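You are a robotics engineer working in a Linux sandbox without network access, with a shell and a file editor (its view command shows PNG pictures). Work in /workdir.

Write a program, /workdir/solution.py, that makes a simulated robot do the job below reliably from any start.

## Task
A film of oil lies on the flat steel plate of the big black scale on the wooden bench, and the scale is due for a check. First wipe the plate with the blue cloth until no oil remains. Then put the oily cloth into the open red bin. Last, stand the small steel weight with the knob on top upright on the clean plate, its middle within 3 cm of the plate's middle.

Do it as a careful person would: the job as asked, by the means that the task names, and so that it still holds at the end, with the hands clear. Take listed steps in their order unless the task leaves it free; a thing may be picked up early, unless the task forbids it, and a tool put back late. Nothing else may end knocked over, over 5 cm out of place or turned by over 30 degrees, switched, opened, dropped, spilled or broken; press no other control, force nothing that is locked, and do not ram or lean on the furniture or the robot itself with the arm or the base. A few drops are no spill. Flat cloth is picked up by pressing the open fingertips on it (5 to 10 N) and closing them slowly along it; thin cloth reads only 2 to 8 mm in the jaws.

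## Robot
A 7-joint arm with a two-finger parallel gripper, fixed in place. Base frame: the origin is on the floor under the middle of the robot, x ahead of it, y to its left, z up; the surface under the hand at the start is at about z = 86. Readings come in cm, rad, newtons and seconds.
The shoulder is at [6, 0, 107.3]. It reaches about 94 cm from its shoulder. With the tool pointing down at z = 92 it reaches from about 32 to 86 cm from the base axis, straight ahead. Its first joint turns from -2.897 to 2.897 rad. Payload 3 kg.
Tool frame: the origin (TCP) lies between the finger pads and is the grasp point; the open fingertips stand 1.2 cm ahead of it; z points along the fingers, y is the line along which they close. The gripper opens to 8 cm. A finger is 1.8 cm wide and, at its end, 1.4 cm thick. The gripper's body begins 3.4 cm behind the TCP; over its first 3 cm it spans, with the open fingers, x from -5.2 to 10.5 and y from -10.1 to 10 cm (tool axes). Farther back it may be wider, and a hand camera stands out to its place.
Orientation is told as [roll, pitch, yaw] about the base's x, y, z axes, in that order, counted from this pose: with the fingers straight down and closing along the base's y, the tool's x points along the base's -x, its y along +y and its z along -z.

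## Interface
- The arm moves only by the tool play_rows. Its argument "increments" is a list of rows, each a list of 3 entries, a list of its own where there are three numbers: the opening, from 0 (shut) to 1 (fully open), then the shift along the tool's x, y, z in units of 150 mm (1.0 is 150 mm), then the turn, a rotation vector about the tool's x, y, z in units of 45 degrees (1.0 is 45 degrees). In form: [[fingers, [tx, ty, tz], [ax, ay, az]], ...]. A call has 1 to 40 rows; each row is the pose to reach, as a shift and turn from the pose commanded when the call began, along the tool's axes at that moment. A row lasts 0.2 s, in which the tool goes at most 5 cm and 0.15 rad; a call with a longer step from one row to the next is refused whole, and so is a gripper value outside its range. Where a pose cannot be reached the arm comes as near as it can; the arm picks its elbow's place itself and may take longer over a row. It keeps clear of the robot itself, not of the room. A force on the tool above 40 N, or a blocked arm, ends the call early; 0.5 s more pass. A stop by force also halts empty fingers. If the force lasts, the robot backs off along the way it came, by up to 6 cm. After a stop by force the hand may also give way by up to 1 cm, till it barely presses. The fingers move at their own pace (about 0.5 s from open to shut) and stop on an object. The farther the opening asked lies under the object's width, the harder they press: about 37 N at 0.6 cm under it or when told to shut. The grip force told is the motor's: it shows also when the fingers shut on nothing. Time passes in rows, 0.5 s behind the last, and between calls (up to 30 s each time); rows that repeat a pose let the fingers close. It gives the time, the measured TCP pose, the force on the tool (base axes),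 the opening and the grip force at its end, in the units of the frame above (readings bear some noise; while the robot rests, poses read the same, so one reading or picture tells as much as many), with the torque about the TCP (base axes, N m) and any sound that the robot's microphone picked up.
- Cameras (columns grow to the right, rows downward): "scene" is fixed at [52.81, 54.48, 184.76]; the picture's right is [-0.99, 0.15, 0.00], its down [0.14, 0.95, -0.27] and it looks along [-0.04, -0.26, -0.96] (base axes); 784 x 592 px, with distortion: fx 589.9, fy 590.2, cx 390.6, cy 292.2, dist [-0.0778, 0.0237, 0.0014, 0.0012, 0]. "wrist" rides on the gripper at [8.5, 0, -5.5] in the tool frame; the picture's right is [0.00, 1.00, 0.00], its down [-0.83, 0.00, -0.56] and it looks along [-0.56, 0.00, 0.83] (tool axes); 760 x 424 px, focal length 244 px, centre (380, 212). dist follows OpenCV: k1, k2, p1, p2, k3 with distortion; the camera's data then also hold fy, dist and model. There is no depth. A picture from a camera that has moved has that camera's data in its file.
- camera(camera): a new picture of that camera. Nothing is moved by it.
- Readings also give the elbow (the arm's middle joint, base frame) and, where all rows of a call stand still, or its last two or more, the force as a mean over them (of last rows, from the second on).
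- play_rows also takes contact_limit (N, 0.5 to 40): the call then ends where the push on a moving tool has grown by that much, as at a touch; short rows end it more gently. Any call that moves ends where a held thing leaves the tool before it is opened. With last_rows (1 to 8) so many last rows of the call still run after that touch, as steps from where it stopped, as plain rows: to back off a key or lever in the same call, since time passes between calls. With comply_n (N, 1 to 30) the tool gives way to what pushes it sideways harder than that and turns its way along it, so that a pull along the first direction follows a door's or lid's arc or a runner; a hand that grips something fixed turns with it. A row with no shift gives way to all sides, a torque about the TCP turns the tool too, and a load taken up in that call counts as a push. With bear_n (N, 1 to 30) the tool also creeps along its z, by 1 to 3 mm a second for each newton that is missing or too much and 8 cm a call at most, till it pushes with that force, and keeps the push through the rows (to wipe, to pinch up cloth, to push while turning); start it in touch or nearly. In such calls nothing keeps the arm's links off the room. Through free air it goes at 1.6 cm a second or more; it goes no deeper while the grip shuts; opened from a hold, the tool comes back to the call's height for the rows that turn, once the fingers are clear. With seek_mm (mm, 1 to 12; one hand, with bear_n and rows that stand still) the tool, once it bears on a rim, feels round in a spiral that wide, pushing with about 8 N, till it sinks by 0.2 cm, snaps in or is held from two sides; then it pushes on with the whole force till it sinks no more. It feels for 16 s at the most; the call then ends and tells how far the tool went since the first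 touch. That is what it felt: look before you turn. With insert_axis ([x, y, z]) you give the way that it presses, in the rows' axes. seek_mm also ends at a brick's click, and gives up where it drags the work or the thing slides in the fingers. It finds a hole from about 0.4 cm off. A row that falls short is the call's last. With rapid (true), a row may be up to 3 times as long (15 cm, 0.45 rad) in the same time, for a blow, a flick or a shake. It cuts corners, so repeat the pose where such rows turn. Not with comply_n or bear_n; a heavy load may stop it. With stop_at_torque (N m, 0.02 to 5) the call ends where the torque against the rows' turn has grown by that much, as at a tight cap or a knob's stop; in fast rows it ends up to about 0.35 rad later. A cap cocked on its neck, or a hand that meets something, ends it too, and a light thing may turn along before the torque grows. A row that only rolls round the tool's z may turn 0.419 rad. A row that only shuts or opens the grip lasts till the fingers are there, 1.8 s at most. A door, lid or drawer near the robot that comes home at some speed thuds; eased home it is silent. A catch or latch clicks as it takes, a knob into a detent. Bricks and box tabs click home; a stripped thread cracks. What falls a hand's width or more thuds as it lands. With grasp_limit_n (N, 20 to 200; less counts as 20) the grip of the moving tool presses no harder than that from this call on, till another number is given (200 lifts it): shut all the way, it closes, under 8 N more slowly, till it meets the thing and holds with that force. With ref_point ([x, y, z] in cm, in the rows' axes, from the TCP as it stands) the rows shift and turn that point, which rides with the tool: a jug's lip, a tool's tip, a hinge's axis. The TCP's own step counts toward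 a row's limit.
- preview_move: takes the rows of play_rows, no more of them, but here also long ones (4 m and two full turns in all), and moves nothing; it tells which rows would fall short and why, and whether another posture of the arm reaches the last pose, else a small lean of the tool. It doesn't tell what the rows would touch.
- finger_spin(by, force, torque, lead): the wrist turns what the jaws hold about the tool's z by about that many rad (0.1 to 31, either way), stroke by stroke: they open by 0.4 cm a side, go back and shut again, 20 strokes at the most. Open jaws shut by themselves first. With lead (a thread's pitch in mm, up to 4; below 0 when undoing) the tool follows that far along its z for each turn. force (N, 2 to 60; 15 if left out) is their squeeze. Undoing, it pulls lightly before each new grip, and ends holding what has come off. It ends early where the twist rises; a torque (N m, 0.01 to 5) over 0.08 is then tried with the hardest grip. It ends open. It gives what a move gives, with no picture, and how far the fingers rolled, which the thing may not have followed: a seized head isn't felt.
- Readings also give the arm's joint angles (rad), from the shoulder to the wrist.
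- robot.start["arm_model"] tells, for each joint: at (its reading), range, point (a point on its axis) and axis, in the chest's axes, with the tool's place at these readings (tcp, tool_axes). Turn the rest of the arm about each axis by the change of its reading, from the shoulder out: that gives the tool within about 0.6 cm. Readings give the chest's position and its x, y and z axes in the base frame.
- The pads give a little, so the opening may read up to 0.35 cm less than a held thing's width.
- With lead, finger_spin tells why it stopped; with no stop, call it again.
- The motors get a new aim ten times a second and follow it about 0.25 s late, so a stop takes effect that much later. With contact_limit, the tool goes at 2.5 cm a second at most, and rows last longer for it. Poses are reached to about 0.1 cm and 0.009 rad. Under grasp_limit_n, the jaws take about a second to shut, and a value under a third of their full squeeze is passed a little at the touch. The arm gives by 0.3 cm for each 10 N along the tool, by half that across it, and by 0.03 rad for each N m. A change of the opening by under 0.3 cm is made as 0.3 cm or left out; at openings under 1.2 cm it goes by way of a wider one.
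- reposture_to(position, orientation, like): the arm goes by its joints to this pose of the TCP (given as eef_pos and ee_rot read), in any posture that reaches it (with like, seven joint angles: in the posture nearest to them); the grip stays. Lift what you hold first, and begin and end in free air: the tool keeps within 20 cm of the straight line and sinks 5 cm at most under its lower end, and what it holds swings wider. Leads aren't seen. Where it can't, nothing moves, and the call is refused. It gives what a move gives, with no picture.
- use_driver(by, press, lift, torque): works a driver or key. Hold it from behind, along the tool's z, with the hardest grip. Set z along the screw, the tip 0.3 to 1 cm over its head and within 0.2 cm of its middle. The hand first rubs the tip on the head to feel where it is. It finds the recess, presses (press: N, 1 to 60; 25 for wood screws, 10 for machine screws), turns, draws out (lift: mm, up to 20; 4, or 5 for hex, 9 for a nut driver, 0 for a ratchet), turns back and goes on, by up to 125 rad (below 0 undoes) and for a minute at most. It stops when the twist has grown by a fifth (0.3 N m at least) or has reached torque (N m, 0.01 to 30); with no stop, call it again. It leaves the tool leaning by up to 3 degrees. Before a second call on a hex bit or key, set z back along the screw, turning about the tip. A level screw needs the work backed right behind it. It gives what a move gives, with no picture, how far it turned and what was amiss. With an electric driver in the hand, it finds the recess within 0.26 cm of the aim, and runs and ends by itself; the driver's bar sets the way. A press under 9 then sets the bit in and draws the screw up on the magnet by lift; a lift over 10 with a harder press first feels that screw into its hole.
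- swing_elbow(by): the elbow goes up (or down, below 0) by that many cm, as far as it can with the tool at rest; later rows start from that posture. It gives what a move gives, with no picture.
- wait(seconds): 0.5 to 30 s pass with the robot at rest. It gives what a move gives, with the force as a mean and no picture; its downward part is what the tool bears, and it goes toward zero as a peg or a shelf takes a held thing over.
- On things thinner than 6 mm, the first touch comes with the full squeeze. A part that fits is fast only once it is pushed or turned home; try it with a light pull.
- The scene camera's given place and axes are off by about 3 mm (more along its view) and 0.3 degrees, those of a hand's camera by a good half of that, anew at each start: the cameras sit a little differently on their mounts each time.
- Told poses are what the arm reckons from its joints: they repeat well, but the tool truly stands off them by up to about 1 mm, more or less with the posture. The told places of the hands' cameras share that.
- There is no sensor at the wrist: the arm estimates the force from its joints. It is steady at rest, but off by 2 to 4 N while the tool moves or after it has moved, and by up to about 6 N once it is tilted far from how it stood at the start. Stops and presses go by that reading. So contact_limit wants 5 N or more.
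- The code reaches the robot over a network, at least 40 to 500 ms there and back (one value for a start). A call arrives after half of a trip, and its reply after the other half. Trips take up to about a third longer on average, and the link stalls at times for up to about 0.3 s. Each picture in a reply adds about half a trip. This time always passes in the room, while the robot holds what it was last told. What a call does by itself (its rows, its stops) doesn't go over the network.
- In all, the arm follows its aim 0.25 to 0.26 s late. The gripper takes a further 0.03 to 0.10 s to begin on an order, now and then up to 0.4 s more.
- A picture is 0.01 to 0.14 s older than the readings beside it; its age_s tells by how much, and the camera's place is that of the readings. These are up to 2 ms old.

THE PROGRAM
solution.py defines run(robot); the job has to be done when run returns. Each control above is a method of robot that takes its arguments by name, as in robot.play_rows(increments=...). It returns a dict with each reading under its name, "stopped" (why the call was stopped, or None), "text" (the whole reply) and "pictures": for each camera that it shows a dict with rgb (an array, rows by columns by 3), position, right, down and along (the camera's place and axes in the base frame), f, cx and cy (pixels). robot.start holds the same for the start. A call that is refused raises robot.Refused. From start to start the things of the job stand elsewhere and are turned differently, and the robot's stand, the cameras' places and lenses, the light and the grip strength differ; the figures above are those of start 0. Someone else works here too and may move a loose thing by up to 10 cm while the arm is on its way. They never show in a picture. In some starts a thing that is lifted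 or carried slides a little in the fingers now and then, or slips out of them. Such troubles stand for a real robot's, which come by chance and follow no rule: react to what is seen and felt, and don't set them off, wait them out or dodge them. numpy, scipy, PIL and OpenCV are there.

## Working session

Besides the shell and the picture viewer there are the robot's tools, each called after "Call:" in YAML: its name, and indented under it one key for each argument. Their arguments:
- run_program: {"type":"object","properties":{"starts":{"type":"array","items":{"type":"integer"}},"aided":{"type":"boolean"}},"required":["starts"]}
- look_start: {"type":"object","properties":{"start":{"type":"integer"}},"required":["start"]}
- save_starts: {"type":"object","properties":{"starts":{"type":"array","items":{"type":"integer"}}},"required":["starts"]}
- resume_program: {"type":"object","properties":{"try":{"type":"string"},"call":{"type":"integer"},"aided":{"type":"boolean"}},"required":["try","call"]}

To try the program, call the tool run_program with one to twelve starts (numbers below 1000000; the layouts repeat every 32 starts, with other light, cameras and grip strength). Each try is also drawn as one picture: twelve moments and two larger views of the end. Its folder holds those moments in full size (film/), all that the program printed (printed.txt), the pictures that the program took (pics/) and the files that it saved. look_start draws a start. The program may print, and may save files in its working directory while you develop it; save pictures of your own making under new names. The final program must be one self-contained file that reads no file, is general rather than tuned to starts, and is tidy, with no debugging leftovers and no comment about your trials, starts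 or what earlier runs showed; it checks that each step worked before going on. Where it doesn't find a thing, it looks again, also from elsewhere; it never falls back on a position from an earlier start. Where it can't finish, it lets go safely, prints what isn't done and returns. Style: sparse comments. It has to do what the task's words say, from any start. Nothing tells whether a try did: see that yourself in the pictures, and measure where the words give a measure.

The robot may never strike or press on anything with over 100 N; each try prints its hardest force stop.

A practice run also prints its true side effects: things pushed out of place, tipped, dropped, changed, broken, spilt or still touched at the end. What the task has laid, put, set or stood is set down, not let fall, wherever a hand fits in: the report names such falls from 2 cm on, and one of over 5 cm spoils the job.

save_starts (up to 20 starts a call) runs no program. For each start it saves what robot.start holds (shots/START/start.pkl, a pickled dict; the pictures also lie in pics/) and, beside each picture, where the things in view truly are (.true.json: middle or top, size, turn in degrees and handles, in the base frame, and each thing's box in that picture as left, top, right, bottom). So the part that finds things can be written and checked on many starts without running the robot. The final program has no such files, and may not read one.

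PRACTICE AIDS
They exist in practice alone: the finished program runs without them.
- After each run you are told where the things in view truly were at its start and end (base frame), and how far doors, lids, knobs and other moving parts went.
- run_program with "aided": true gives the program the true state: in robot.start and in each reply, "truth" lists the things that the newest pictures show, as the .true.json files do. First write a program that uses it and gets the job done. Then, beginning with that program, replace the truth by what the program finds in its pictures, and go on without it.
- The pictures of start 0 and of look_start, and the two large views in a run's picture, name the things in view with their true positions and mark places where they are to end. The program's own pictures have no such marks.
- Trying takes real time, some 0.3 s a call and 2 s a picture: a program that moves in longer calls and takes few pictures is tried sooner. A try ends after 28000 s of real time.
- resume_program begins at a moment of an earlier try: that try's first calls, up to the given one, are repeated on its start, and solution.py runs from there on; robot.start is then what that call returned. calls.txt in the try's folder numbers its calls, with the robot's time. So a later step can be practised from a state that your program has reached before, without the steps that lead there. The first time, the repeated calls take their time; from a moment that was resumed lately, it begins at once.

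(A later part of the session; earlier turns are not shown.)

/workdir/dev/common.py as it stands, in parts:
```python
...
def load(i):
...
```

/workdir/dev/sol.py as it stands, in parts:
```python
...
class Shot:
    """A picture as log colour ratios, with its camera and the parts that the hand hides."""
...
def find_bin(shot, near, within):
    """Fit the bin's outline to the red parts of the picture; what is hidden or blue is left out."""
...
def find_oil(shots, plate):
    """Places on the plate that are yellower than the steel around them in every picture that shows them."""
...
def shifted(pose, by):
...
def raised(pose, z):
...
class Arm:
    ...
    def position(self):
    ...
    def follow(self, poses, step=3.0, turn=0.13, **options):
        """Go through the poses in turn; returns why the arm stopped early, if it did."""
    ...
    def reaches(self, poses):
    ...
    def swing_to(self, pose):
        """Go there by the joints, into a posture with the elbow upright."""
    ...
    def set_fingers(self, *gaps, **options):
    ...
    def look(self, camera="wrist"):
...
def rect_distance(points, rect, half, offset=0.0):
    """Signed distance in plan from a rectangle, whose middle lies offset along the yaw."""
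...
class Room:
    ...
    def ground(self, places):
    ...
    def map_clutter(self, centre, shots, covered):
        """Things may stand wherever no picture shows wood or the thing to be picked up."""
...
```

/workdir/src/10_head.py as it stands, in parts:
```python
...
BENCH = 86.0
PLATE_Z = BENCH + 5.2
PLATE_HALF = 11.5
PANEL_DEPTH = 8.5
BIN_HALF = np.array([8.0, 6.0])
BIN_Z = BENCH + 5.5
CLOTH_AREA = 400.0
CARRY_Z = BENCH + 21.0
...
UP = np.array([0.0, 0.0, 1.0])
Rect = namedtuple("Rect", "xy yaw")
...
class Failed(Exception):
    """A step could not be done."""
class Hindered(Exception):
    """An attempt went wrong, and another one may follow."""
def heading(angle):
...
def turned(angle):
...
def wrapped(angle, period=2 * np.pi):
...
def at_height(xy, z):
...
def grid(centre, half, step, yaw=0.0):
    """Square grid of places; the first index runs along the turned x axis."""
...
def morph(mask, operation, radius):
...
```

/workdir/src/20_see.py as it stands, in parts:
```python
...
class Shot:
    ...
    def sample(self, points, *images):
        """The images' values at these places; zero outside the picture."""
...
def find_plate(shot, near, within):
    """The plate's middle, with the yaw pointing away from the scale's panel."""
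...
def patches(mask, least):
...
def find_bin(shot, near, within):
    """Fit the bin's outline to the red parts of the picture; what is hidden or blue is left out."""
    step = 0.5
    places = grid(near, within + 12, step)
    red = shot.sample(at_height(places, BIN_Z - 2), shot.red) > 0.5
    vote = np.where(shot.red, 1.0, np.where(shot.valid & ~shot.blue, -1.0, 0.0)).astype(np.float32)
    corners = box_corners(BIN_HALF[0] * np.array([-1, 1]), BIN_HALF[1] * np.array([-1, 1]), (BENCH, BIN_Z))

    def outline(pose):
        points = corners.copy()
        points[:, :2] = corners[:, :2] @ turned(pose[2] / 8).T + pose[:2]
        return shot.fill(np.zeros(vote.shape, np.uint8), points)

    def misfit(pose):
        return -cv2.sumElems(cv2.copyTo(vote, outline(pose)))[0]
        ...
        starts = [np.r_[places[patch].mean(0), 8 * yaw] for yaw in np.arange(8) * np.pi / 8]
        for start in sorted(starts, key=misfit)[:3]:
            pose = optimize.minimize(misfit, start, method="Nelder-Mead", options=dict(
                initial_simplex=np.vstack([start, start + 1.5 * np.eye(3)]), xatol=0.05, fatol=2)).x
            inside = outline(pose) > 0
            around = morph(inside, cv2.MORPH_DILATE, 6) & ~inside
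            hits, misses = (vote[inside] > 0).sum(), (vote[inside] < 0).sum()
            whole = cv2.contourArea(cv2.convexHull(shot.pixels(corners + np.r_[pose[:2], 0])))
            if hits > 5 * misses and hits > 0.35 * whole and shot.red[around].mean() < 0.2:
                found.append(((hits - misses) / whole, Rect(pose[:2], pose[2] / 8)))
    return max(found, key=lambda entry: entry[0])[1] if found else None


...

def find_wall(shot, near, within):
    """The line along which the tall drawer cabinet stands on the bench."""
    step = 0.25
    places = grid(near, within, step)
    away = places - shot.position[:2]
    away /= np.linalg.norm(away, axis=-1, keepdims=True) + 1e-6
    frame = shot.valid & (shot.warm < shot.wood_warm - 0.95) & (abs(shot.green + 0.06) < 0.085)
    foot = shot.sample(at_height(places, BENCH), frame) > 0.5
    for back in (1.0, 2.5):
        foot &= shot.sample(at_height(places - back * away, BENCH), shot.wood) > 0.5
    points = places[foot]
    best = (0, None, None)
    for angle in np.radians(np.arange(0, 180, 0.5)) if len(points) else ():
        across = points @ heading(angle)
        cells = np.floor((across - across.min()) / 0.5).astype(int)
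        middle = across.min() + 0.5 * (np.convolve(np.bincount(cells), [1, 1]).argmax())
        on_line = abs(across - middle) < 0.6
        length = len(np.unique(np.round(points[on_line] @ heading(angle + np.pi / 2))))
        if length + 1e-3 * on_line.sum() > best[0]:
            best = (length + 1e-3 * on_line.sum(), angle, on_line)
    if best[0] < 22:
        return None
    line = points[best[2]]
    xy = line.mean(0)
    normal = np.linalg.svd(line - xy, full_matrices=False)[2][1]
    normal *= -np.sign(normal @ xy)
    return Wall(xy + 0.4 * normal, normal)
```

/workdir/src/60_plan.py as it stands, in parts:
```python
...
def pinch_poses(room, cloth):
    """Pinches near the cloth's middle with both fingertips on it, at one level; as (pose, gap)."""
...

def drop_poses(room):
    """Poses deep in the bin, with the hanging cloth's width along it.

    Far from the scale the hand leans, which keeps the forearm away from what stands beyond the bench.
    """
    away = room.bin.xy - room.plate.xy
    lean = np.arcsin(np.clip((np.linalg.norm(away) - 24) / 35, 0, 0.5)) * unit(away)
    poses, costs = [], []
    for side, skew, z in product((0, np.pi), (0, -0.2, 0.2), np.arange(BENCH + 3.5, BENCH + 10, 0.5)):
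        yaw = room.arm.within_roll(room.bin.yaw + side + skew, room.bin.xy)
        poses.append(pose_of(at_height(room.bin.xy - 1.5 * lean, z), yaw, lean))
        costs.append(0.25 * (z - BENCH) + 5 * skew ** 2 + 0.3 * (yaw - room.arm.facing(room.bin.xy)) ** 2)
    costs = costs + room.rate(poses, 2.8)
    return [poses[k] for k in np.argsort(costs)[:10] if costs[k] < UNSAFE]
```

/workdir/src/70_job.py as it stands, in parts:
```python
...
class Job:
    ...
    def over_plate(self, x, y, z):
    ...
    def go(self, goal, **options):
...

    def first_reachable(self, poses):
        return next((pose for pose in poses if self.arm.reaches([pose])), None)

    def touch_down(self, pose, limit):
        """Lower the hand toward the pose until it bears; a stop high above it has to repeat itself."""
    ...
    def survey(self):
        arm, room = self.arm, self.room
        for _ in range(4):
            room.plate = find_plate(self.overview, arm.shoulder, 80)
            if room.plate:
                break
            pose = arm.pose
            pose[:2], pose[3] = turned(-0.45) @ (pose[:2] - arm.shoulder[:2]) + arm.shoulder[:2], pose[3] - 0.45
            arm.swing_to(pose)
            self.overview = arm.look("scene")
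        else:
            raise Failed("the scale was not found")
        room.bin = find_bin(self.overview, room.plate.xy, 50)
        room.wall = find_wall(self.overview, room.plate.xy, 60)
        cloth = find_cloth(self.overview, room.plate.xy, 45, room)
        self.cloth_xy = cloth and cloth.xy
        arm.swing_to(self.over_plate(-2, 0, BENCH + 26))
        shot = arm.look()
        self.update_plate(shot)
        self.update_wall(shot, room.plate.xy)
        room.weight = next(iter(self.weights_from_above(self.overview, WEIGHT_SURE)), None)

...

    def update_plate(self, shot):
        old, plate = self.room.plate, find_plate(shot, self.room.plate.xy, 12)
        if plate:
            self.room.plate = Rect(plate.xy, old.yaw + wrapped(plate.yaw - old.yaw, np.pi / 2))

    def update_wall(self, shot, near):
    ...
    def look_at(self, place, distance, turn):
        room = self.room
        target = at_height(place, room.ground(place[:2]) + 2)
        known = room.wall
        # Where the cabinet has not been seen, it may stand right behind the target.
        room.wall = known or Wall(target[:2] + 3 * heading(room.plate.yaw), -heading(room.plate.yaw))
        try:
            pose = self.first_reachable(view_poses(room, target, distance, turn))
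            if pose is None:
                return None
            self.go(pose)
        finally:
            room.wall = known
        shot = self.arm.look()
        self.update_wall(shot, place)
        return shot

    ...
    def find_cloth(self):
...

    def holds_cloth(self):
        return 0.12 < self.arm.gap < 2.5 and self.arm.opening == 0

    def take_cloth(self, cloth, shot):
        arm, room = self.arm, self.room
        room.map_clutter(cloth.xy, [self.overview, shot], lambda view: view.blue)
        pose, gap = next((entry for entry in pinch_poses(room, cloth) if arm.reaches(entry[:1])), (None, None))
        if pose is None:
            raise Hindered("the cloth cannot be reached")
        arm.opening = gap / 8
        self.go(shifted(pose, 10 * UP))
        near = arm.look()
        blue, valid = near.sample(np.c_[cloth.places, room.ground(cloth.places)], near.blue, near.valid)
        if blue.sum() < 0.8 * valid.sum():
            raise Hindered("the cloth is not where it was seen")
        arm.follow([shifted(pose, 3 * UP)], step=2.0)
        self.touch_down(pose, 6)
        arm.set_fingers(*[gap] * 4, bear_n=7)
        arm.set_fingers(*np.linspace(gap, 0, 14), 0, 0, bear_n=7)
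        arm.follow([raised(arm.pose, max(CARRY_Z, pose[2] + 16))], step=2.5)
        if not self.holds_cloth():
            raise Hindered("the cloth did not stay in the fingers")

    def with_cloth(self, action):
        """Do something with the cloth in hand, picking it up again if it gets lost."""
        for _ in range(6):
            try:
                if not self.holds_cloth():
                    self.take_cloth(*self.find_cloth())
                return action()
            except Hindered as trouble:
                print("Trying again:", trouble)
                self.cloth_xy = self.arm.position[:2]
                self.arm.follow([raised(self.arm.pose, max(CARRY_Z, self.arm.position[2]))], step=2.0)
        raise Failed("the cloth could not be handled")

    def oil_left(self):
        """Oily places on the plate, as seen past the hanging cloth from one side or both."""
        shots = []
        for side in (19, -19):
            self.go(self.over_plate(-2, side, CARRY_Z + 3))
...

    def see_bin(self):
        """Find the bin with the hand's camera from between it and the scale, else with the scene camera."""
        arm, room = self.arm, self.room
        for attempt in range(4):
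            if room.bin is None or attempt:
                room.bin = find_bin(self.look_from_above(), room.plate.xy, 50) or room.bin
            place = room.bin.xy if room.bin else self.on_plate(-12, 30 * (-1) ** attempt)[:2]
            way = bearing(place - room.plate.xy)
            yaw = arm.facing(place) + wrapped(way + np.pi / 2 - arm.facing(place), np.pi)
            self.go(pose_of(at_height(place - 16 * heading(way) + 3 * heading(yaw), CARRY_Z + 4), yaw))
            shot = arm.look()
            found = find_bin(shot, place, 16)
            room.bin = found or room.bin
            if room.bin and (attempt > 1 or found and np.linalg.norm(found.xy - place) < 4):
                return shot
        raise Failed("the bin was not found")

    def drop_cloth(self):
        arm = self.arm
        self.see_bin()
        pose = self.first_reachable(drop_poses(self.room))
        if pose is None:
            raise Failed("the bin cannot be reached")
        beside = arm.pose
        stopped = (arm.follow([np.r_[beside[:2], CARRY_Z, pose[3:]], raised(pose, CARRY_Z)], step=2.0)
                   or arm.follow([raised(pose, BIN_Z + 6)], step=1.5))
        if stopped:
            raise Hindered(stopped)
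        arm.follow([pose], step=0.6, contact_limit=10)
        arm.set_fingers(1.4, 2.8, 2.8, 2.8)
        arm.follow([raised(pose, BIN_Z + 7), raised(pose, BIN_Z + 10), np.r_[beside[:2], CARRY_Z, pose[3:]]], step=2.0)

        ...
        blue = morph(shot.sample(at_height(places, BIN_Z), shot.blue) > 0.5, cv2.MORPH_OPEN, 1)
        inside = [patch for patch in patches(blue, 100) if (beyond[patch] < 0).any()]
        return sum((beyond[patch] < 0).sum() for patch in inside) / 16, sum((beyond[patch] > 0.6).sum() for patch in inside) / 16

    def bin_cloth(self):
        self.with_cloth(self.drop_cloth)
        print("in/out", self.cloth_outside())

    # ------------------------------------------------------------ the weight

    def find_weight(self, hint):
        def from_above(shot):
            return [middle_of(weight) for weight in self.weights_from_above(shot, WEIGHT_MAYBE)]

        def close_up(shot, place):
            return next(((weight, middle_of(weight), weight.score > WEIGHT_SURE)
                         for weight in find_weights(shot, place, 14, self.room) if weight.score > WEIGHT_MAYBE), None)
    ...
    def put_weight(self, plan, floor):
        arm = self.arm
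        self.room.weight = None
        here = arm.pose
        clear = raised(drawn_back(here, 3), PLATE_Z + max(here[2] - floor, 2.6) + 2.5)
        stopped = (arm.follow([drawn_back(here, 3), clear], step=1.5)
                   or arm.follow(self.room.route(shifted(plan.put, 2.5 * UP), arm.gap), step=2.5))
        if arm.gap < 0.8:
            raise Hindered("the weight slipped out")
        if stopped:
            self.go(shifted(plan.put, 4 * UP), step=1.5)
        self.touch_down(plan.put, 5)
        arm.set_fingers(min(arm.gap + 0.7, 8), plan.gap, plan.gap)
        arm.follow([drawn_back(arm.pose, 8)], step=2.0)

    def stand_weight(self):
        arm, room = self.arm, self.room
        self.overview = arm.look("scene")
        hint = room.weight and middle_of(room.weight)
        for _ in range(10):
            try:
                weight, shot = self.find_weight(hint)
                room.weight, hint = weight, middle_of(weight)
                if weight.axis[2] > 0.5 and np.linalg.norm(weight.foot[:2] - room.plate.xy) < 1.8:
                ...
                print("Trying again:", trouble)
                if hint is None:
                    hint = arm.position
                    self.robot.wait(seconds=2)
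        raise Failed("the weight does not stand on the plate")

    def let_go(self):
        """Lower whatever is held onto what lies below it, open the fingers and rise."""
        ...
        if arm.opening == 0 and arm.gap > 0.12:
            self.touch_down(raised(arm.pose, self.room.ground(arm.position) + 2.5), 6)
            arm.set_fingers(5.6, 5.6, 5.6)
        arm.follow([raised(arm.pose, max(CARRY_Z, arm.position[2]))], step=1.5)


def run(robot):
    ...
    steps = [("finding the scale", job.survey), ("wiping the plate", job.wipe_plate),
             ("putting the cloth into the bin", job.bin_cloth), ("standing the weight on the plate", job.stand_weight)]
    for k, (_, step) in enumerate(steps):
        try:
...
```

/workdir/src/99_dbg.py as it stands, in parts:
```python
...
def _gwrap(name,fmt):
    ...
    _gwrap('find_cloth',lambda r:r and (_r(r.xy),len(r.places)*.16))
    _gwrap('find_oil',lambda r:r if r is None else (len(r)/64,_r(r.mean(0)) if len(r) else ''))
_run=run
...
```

View /workdir/out/a.png

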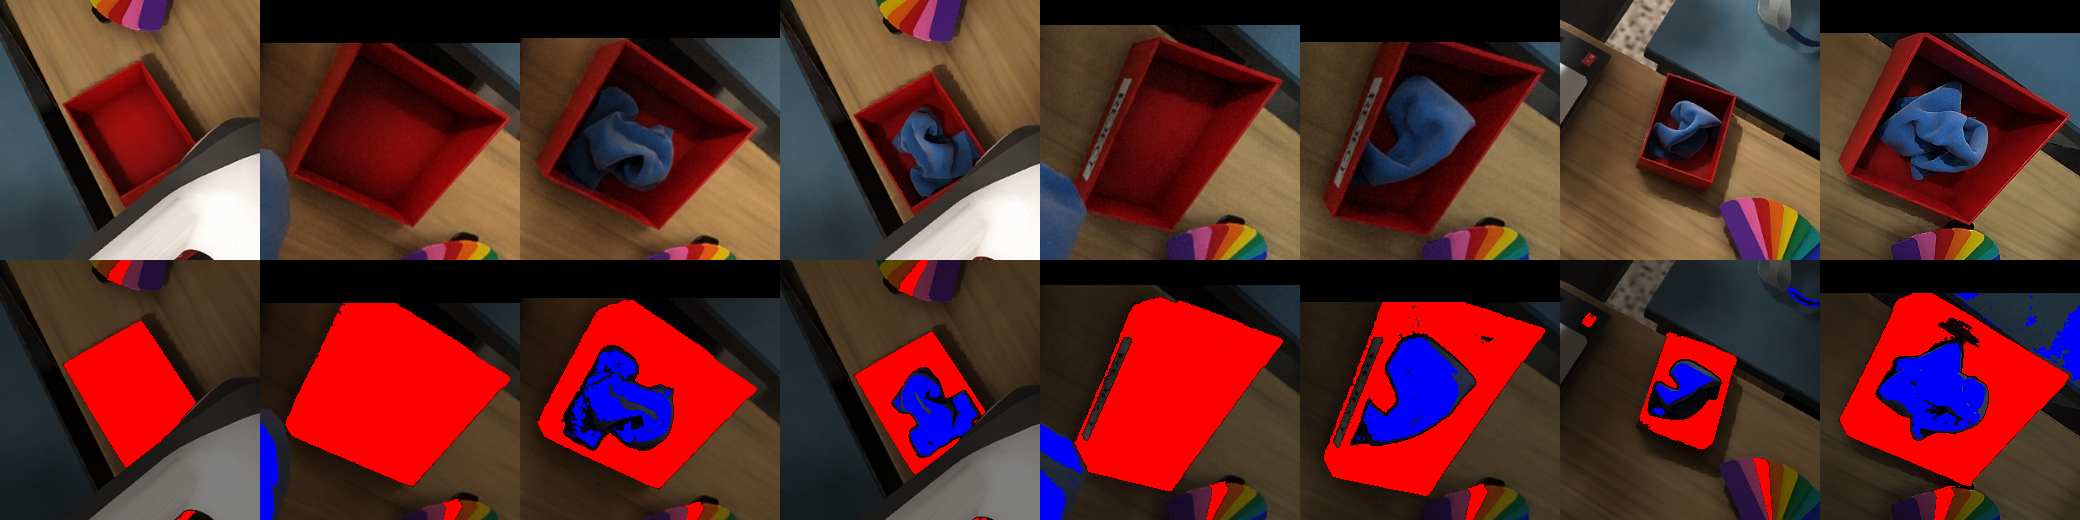

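```bash
cd /workdir; python - <<'EOF'
p='/workdir/src/20_see.py'; s=open(p).read()
s=s.replace('''    """Fit the bin's outline to the red parts of the picture; what is hidden or blue is left out."""''','''    """Fit the bin's outline to the red parts of the picture; the hand and the cloth count for nothing."""''')
s=s.replace('''    vote = np.where(shot.red, 1.0, np.where(shot.valid & ~shot.blue, -1.0, 0.0)).astype(np.float32)
''','''    neutral = ~shot.valid | ndimage.binary_fill_holes(shot.red | morph(shot.blue, cv2.MORPH_DILATE, 3))
    vote = np.where(shot.red, 1.0, np.where(neutral, 0.0, -1.0)).astype(np.float32)
''')
s=s.replace("if hits > 5 * misses and hits > 0.35 * whole","if hits > 4 * misses and hits > 0.3 * whole")
s=s.replace('''def find_wall(shot''','''def cloth_at_bin(shot, bin_):
    """The areas of blue that show inside the bin's rim, and outside it."""
    step = 0.25
    places = grid(bin_.xy, 20, step)
    beyond = rect_distance(places, bin_, BIN_HALF)
    blue = morph(shot.sample(at_height(places, BIN_Z), shot.blue) > 0.5, cv2.MORPH_OPEN, 2)
    cloth = np.zeros_like(blue)
    for patch in patches(blue, 4 / step ** 2):
        cloth |= patch & (beyond[patch].min() < -0.5)
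    return (cloth & (beyond < 0)).sum() * step ** 2, (cloth & (beyond > 0.6)).sum() * step ** 2


def find_wall(shot''')
open(p,'w').write(s)

p='/workdir/src/70_job.py'; s=open(p).read()
a=s.index('    def holds_cloth(self):'); b=s.index('    def see_bin(self):')
s=s[:a]+'''    def holds_cloth(self):
        return 0.12 < self.arm.gap < 2.5 and self.arm.opening == 0

    def take_cloth(self):
        if self.holds_cloth():
            return
        arm, room = self.arm, self.room
        cloth, shot = self.find_cloth()
        room.map_clutter(cloth.xy, [self.overview, shot], lambda view: view.blue)
        pose, gap = next((entry for entry in pinch_poses(room, cloth) if arm.reaches(entry[:1])), (None, None))
        if pose is None:
            raise Hindered("the cloth cannot be reached")
        arm.opening = gap / 8
        self.go(shifted(pose, 10 * UP))
        near = self.look()
        blue, valid = near.sample(np.c_[cloth.places, room.ground(cloth.places)], near.blue, near.valid)
        if blue.sum() < 0.8 * valid.sum():
            raise Hindered("the cloth is not where it was seen")
        arm.follow([shifted(pose, 3 * UP)], step=2.0)
        self.touch_down(pose, 6)
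        arm.set_fingers(*[gap] * 4, bear_n=7)
        arm.set_fingers(*np.linspace(gap, 0, 14), 0, 0, bear_n=7)
        arm.follow([raised(arm.pose, max(CARRY_Z, pose[2] + 16))], step=2.5)
        if not self.holds_cloth():
            raise Hindered("the cloth did not stay in the fingers")

    def with_cloth(self, action, *arguments):
        """Do a step of the cloth's work; after a mishap, rise and begin that step again."""
        for _ in range(7):
            try:
                return action(*arguments)
            except Hindered as trouble:
                print("Trying again:", trouble)
                self.cloth_xy = self.arm.position[:2]
                self.rise()
        raise Failed("the cloth could not be handled")

    def oil_left(self):
        """Oily places on the plate, as seen past the hanging cloth from both sides."""
        shots = []
        for side in (19, -19):
            self.go(self.over_plate(-2, side, CARRY_Z + 3))
            shots.append(self.look())
        return find_oil(shots, self.room.plate)

    def wipe_along(self, path):
        arm = self.arm
        self.take_cloth()
        self.go(self.over_plate(*path[0], CARRY_Z))
        self.go(self.over_plate(*path[0], PLATE_Z + 4.5))
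        if not self.touch_down(self.over_plate(*path[0], PLATE_Z + 1.8), 6):
            raise Hindered("the cloth did not meet the plate")
        stopped = arm.follow([self.over_plate(*xy, arm.position[2]) for xy in path[1:]], step=1.8, bear_n=7)
        if stopped or not self.holds_cloth():
            raise Hindered(stopped or "the cloth slipped out")
        self.go(raised(arm.pose, CARRY_Z))

    def wipe_plate(self):
        self.with_cloth(self.take_cloth)
        oil = self.with_cloth(self.oil_left)
        for _ in range(4):
            for path in wiping_paths(self.room.plate, oil):
                self.with_cloth(self.wipe_along, path)
            oil = self.with_cloth(self.oil_left)
            if oil is not None and not len(oil):
                return
        raise Failed("the plate does not look clean")

'''+s[b:]
a=s.index('    def drop_cloth(self):'); b=s.index('    # ------------------------------------------------------------ the weight')
s=s[:a]+'''    def lay_cloth(self):
        arm = self.arm
        self.see_bin()
        pose = self.first_reachable(drop_poses(self.room))
        if pose is None:
            raise Failed("the bin cannot be reached")
        beside = np.r_[arm.position[:2], CARRY_Z, pose[3:]]
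        stopped = (arm.follow([beside, raised(pose, CARRY_Z)], step=2.0)
                   or arm.follow([raised(pose, BIN_Z + 6)], step=1.5))
        if not stopped:
            arm.follow([pose], step=0.6, contact_limit=10)
            arm.set_fingers(1.4, 2.8, 2.8, 2.8)
        arm.follow([raised(arm.pose, max(arm.position[2], BIN_Z + 10)), beside], step=2.0)
        if stopped:
            raise Hindered(stopped)

    def cloth_is_in_bin(self):
        if self.holds_cloth():
            return False
        self.arm.opening = 1.0
        inside, outside = cloth_at_bin(self.see_bin(), self.room.bin)
        return inside > 10 and outside < 0.2 * inside

    def bin_cloth(self):
        for _ in range(4):
            if self.cloth_is_in_bin():
                return
            self.take_cloth()
            self.lay_cloth()
            self.cloth_xy = self.room.bin.xy
        raise Failed("the cloth does not lie in the bin")

'''+s[b:]
s=s.replace('''("putting the cloth into the bin", job.bin_cloth), ("standing the weight on the plate", job.stand_weight)]''','''("putting the cloth into the bin", lambda: job.with_cloth(job.bin_cloth)),
             ("standing the weight on the plate", job.stand_weight)]''')
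s=s.replace('''    def first_reachable(self''','''    def rise(self):
        self.arm.follow([raised(self.arm.pose, max(CARRY_Z, self.arm.position[2]))], step=2.0)

    def first_reachable(self''')
s=s.replace('''        arm.swing_to(self.over_plate(-2, 0, BENCH + 26))
        shot = arm.look()
        self.update_plate(shot)
        self.update_wall(shot, room.plate.xy)
''','''        arm.swing_to(self.over_plate(-2, 0, BENCH + 26))
        self.update_wall(self.look(), room.plate.xy)
''')
s=s.replace('''    def update_plate(self, shot):
        old, plate = self.room.plate, find_plate(shot, self.room.plate.xy, 12)
        if plate:
            self.room.plate = Rect(plate.xy, old.yaw + wrapped(plate.yaw - old.yaw, np.pi / 2))
''','''    def look(self):
        """A picture from the hand's camera; where it shows the plate, that is measured anew."""
        shot, old = self.arm.look(), self.room.plate
        plate = find_plate(shot, old.xy, 12)
        if plate:
            self.room.plate = Rect(plate.xy, old.yaw + wrapped(plate.yaw - old.yaw, np.pi / 2))
        return shot
''')
s=s.replace("        shot = self.arm.look()\n        self.update_wall(shot, place)","        shot = self.look()\n        self.update_wall(shot, place)")
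s=s.replace("            shot = arm.look()\n            found = find_bin","            shot = self.look()\n            found = find_bin")
s=s.replace('''        self.touch_down(plan.put, 5)
        arm.set_fingers(min''','''        if not self.touch_down(plan.put, 5):
            raise Hindered("the weight did not meet the plate")
        arm.set_fingers(min''')
s=s.replace('''                if hint is None:
                    hint = arm.position
                    self.robot.wait(seconds=2)
''','''                if hint is None:
                    hint = arm.position
                    self.let_go()
                    self.robot.wait(seconds=2)
''')
s=s.replace('''            self.touch_down(raised(arm.pose, self.room.ground(arm.position) + 2.5), 6)
            arm.set_fingers(5.6, 5.6, 5.6)
        arm.follow([raised(arm.pose, max(CARRY_Z, arm.position[2]))], step=1.5)
''','''            self.touch_down(raised(arm.pose, BENCH + 2.5), 6)
            arm.set_fingers(*[min(arm.gap + 2.5, 8)] * 3)
        self.rise()
''')
open(p,'w').write(s)

p='/workdir/src/60_plan.py'; s=open(p).read()
s=s.replace('''def drop_poses(room):''','''def wiping_paths(plate, oil):
    """Blot each oily spot, then spiral inward both ways, so that no drops are pushed over the edge."""
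    left = np.zeros((1, 2)) if oil is None or not len(oil) else (oil - plate.xy) @ turned(plate.yaw)
    while len(left):
        spot = np.linalg.norm(left - left[0], axis=1) < 9
        yield [np.clip(left[spot].mean(0), -WIPE_REACH, WIPE_REACH)] * 11
        left = left[~spot]
    for way in (1, -1):
        yield [min(WIPE_REACH, 0.6 * k) * np.sqrt(2) * heading(np.pi * (1.25 - way * k / 2)) for k in range(18, -1, -1)]


def drop_poses(room):''')
open(p,'w').write(s)
p='/workdir/src/10_head.py'; s=open(p).read()
s=s.replace("PANEL_DEPTH = 8.5\n","PANEL_DEPTH = 8.5\nWIPE_REACH = 8.5\n")
open(p,'w').write(s)
p='/workdir/src/99_dbg.py'; s=open(p).read()
s=s.replace("    _gwrap('find_oil'","    _gwrap('cloth_at_bin',_r)\n    _gwrap('find_oil'")
open(p,'w').write(s)
EOF
bash dev/build.sh; cd dev; python b1.py | head -8; cat t3.py | head -40
```

```text
011_start218 4 Rect(xy=array([51.05169127, 12.29919693]), yaw=np.float64(0.8438457657931799))
011_start218 5 Rect(xy=array([49.87372023, 11.17215974]), yaw=np.float64(0.8294333313082805))
011_start218 6 Rect(xy=array([49.85732339, 11.12377595]), yaw=np.float64(0.8277720960946235))
011_start218 7 None
011_start201 6 Rect(xy=array([28.78094422, 45.94142058]), yaw=np.float64(0.19450009362029907))
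011_start201 7 Rect(xy=array([28.73279273, 45.77718389]), yaw=np.float64(0.18273280650381207))
011_start201 8 Rect(xy=array([27.16930411, 45.90231019]), yaw=np.float64(0.19659334535460565))
011_start219 7 Rect(xy=array([29.22459729, 57.47440271]), yaw=np.float64(1.6322686927834893))
from wd import *
from p1 import Fake
ids=sorted(int(p.split('/')[-1]) for p in glob.glob('/workdir/shots/*'))
for i in ids:
    s,T=load(i); o,R=room(T); sc=Shot(s['pictures']['scene']); p=find_plate(sc,np.array([6,0.]),80)
    if p is None or np.linalg.norm(p.xy-o)>1.1 or abs(wrapped(p.yaw-bearing(R[:,0])))>.04: print('plate',i,p and ((p.xy-o).round(1),p.yaw))
    if i<32 and 'reject bin' in T:
        r=mkroom(T); r.arm=Arm(Fake(s)); c=find_cloth(sc,o,45,r); d=drop_poses(r)[0]
        if c: r.map_clutter(c.xy,[sc],lambda v:v.blue); q,g=pinch_poses(r,c)[0]
        print(i,'bin',((r.bin.xy-o)@R).round().tolist(),round(np.degrees(wrapped(r.bin.yaw-r.plate.yaw,np.pi))),'drop z',d[2],'yaw',round(np.degrees(d[3]-r.plate.yaw)),'lean',round(np.degrees(np.linalg.norm(d[4:]))),'| pinch',c and (((q[:2]-o)@R).round(1).tolist(),round(np.degrees(q[3]-r.plate.yaw)),g))
```

```bash
cd /workdir/dev; cat > t4.py <<'EOF'
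from wd import *
ids=sorted(int(p.split('/')[-1]) for p in glob.glob('/workdir/shots/*'))
n=0
for i in ids:
    s,T=load(i); o,R=room(T); sc=Shot(s['pictures']['scene']); b=find_bin(sc,o,50)
    t=T.get('reject bin')
    if b is None: print(i,'none',t is not None,end='; ')
    elif t is None: print(i,'found, no truth',((b.xy-o)@R).round(),end='; ')
    elif np.linalg.norm(b.xy-t['centre'][:2])>2 or abs(wrapped(b.yaw-np.radians(t['yaw']),np.pi))>.15: print(i,'off',(b.xy-t['centre'][:2]).round(1),end='; ')
    else: n+=1
print(n,len(ids))
EOF
python t4.py; python -m pyflakes sol.py 2>&1 | head; cd ..; cp dev/sol.py solution.py; nproc
```

```text
80 80
python3.13: No module named pyflakes
2
```

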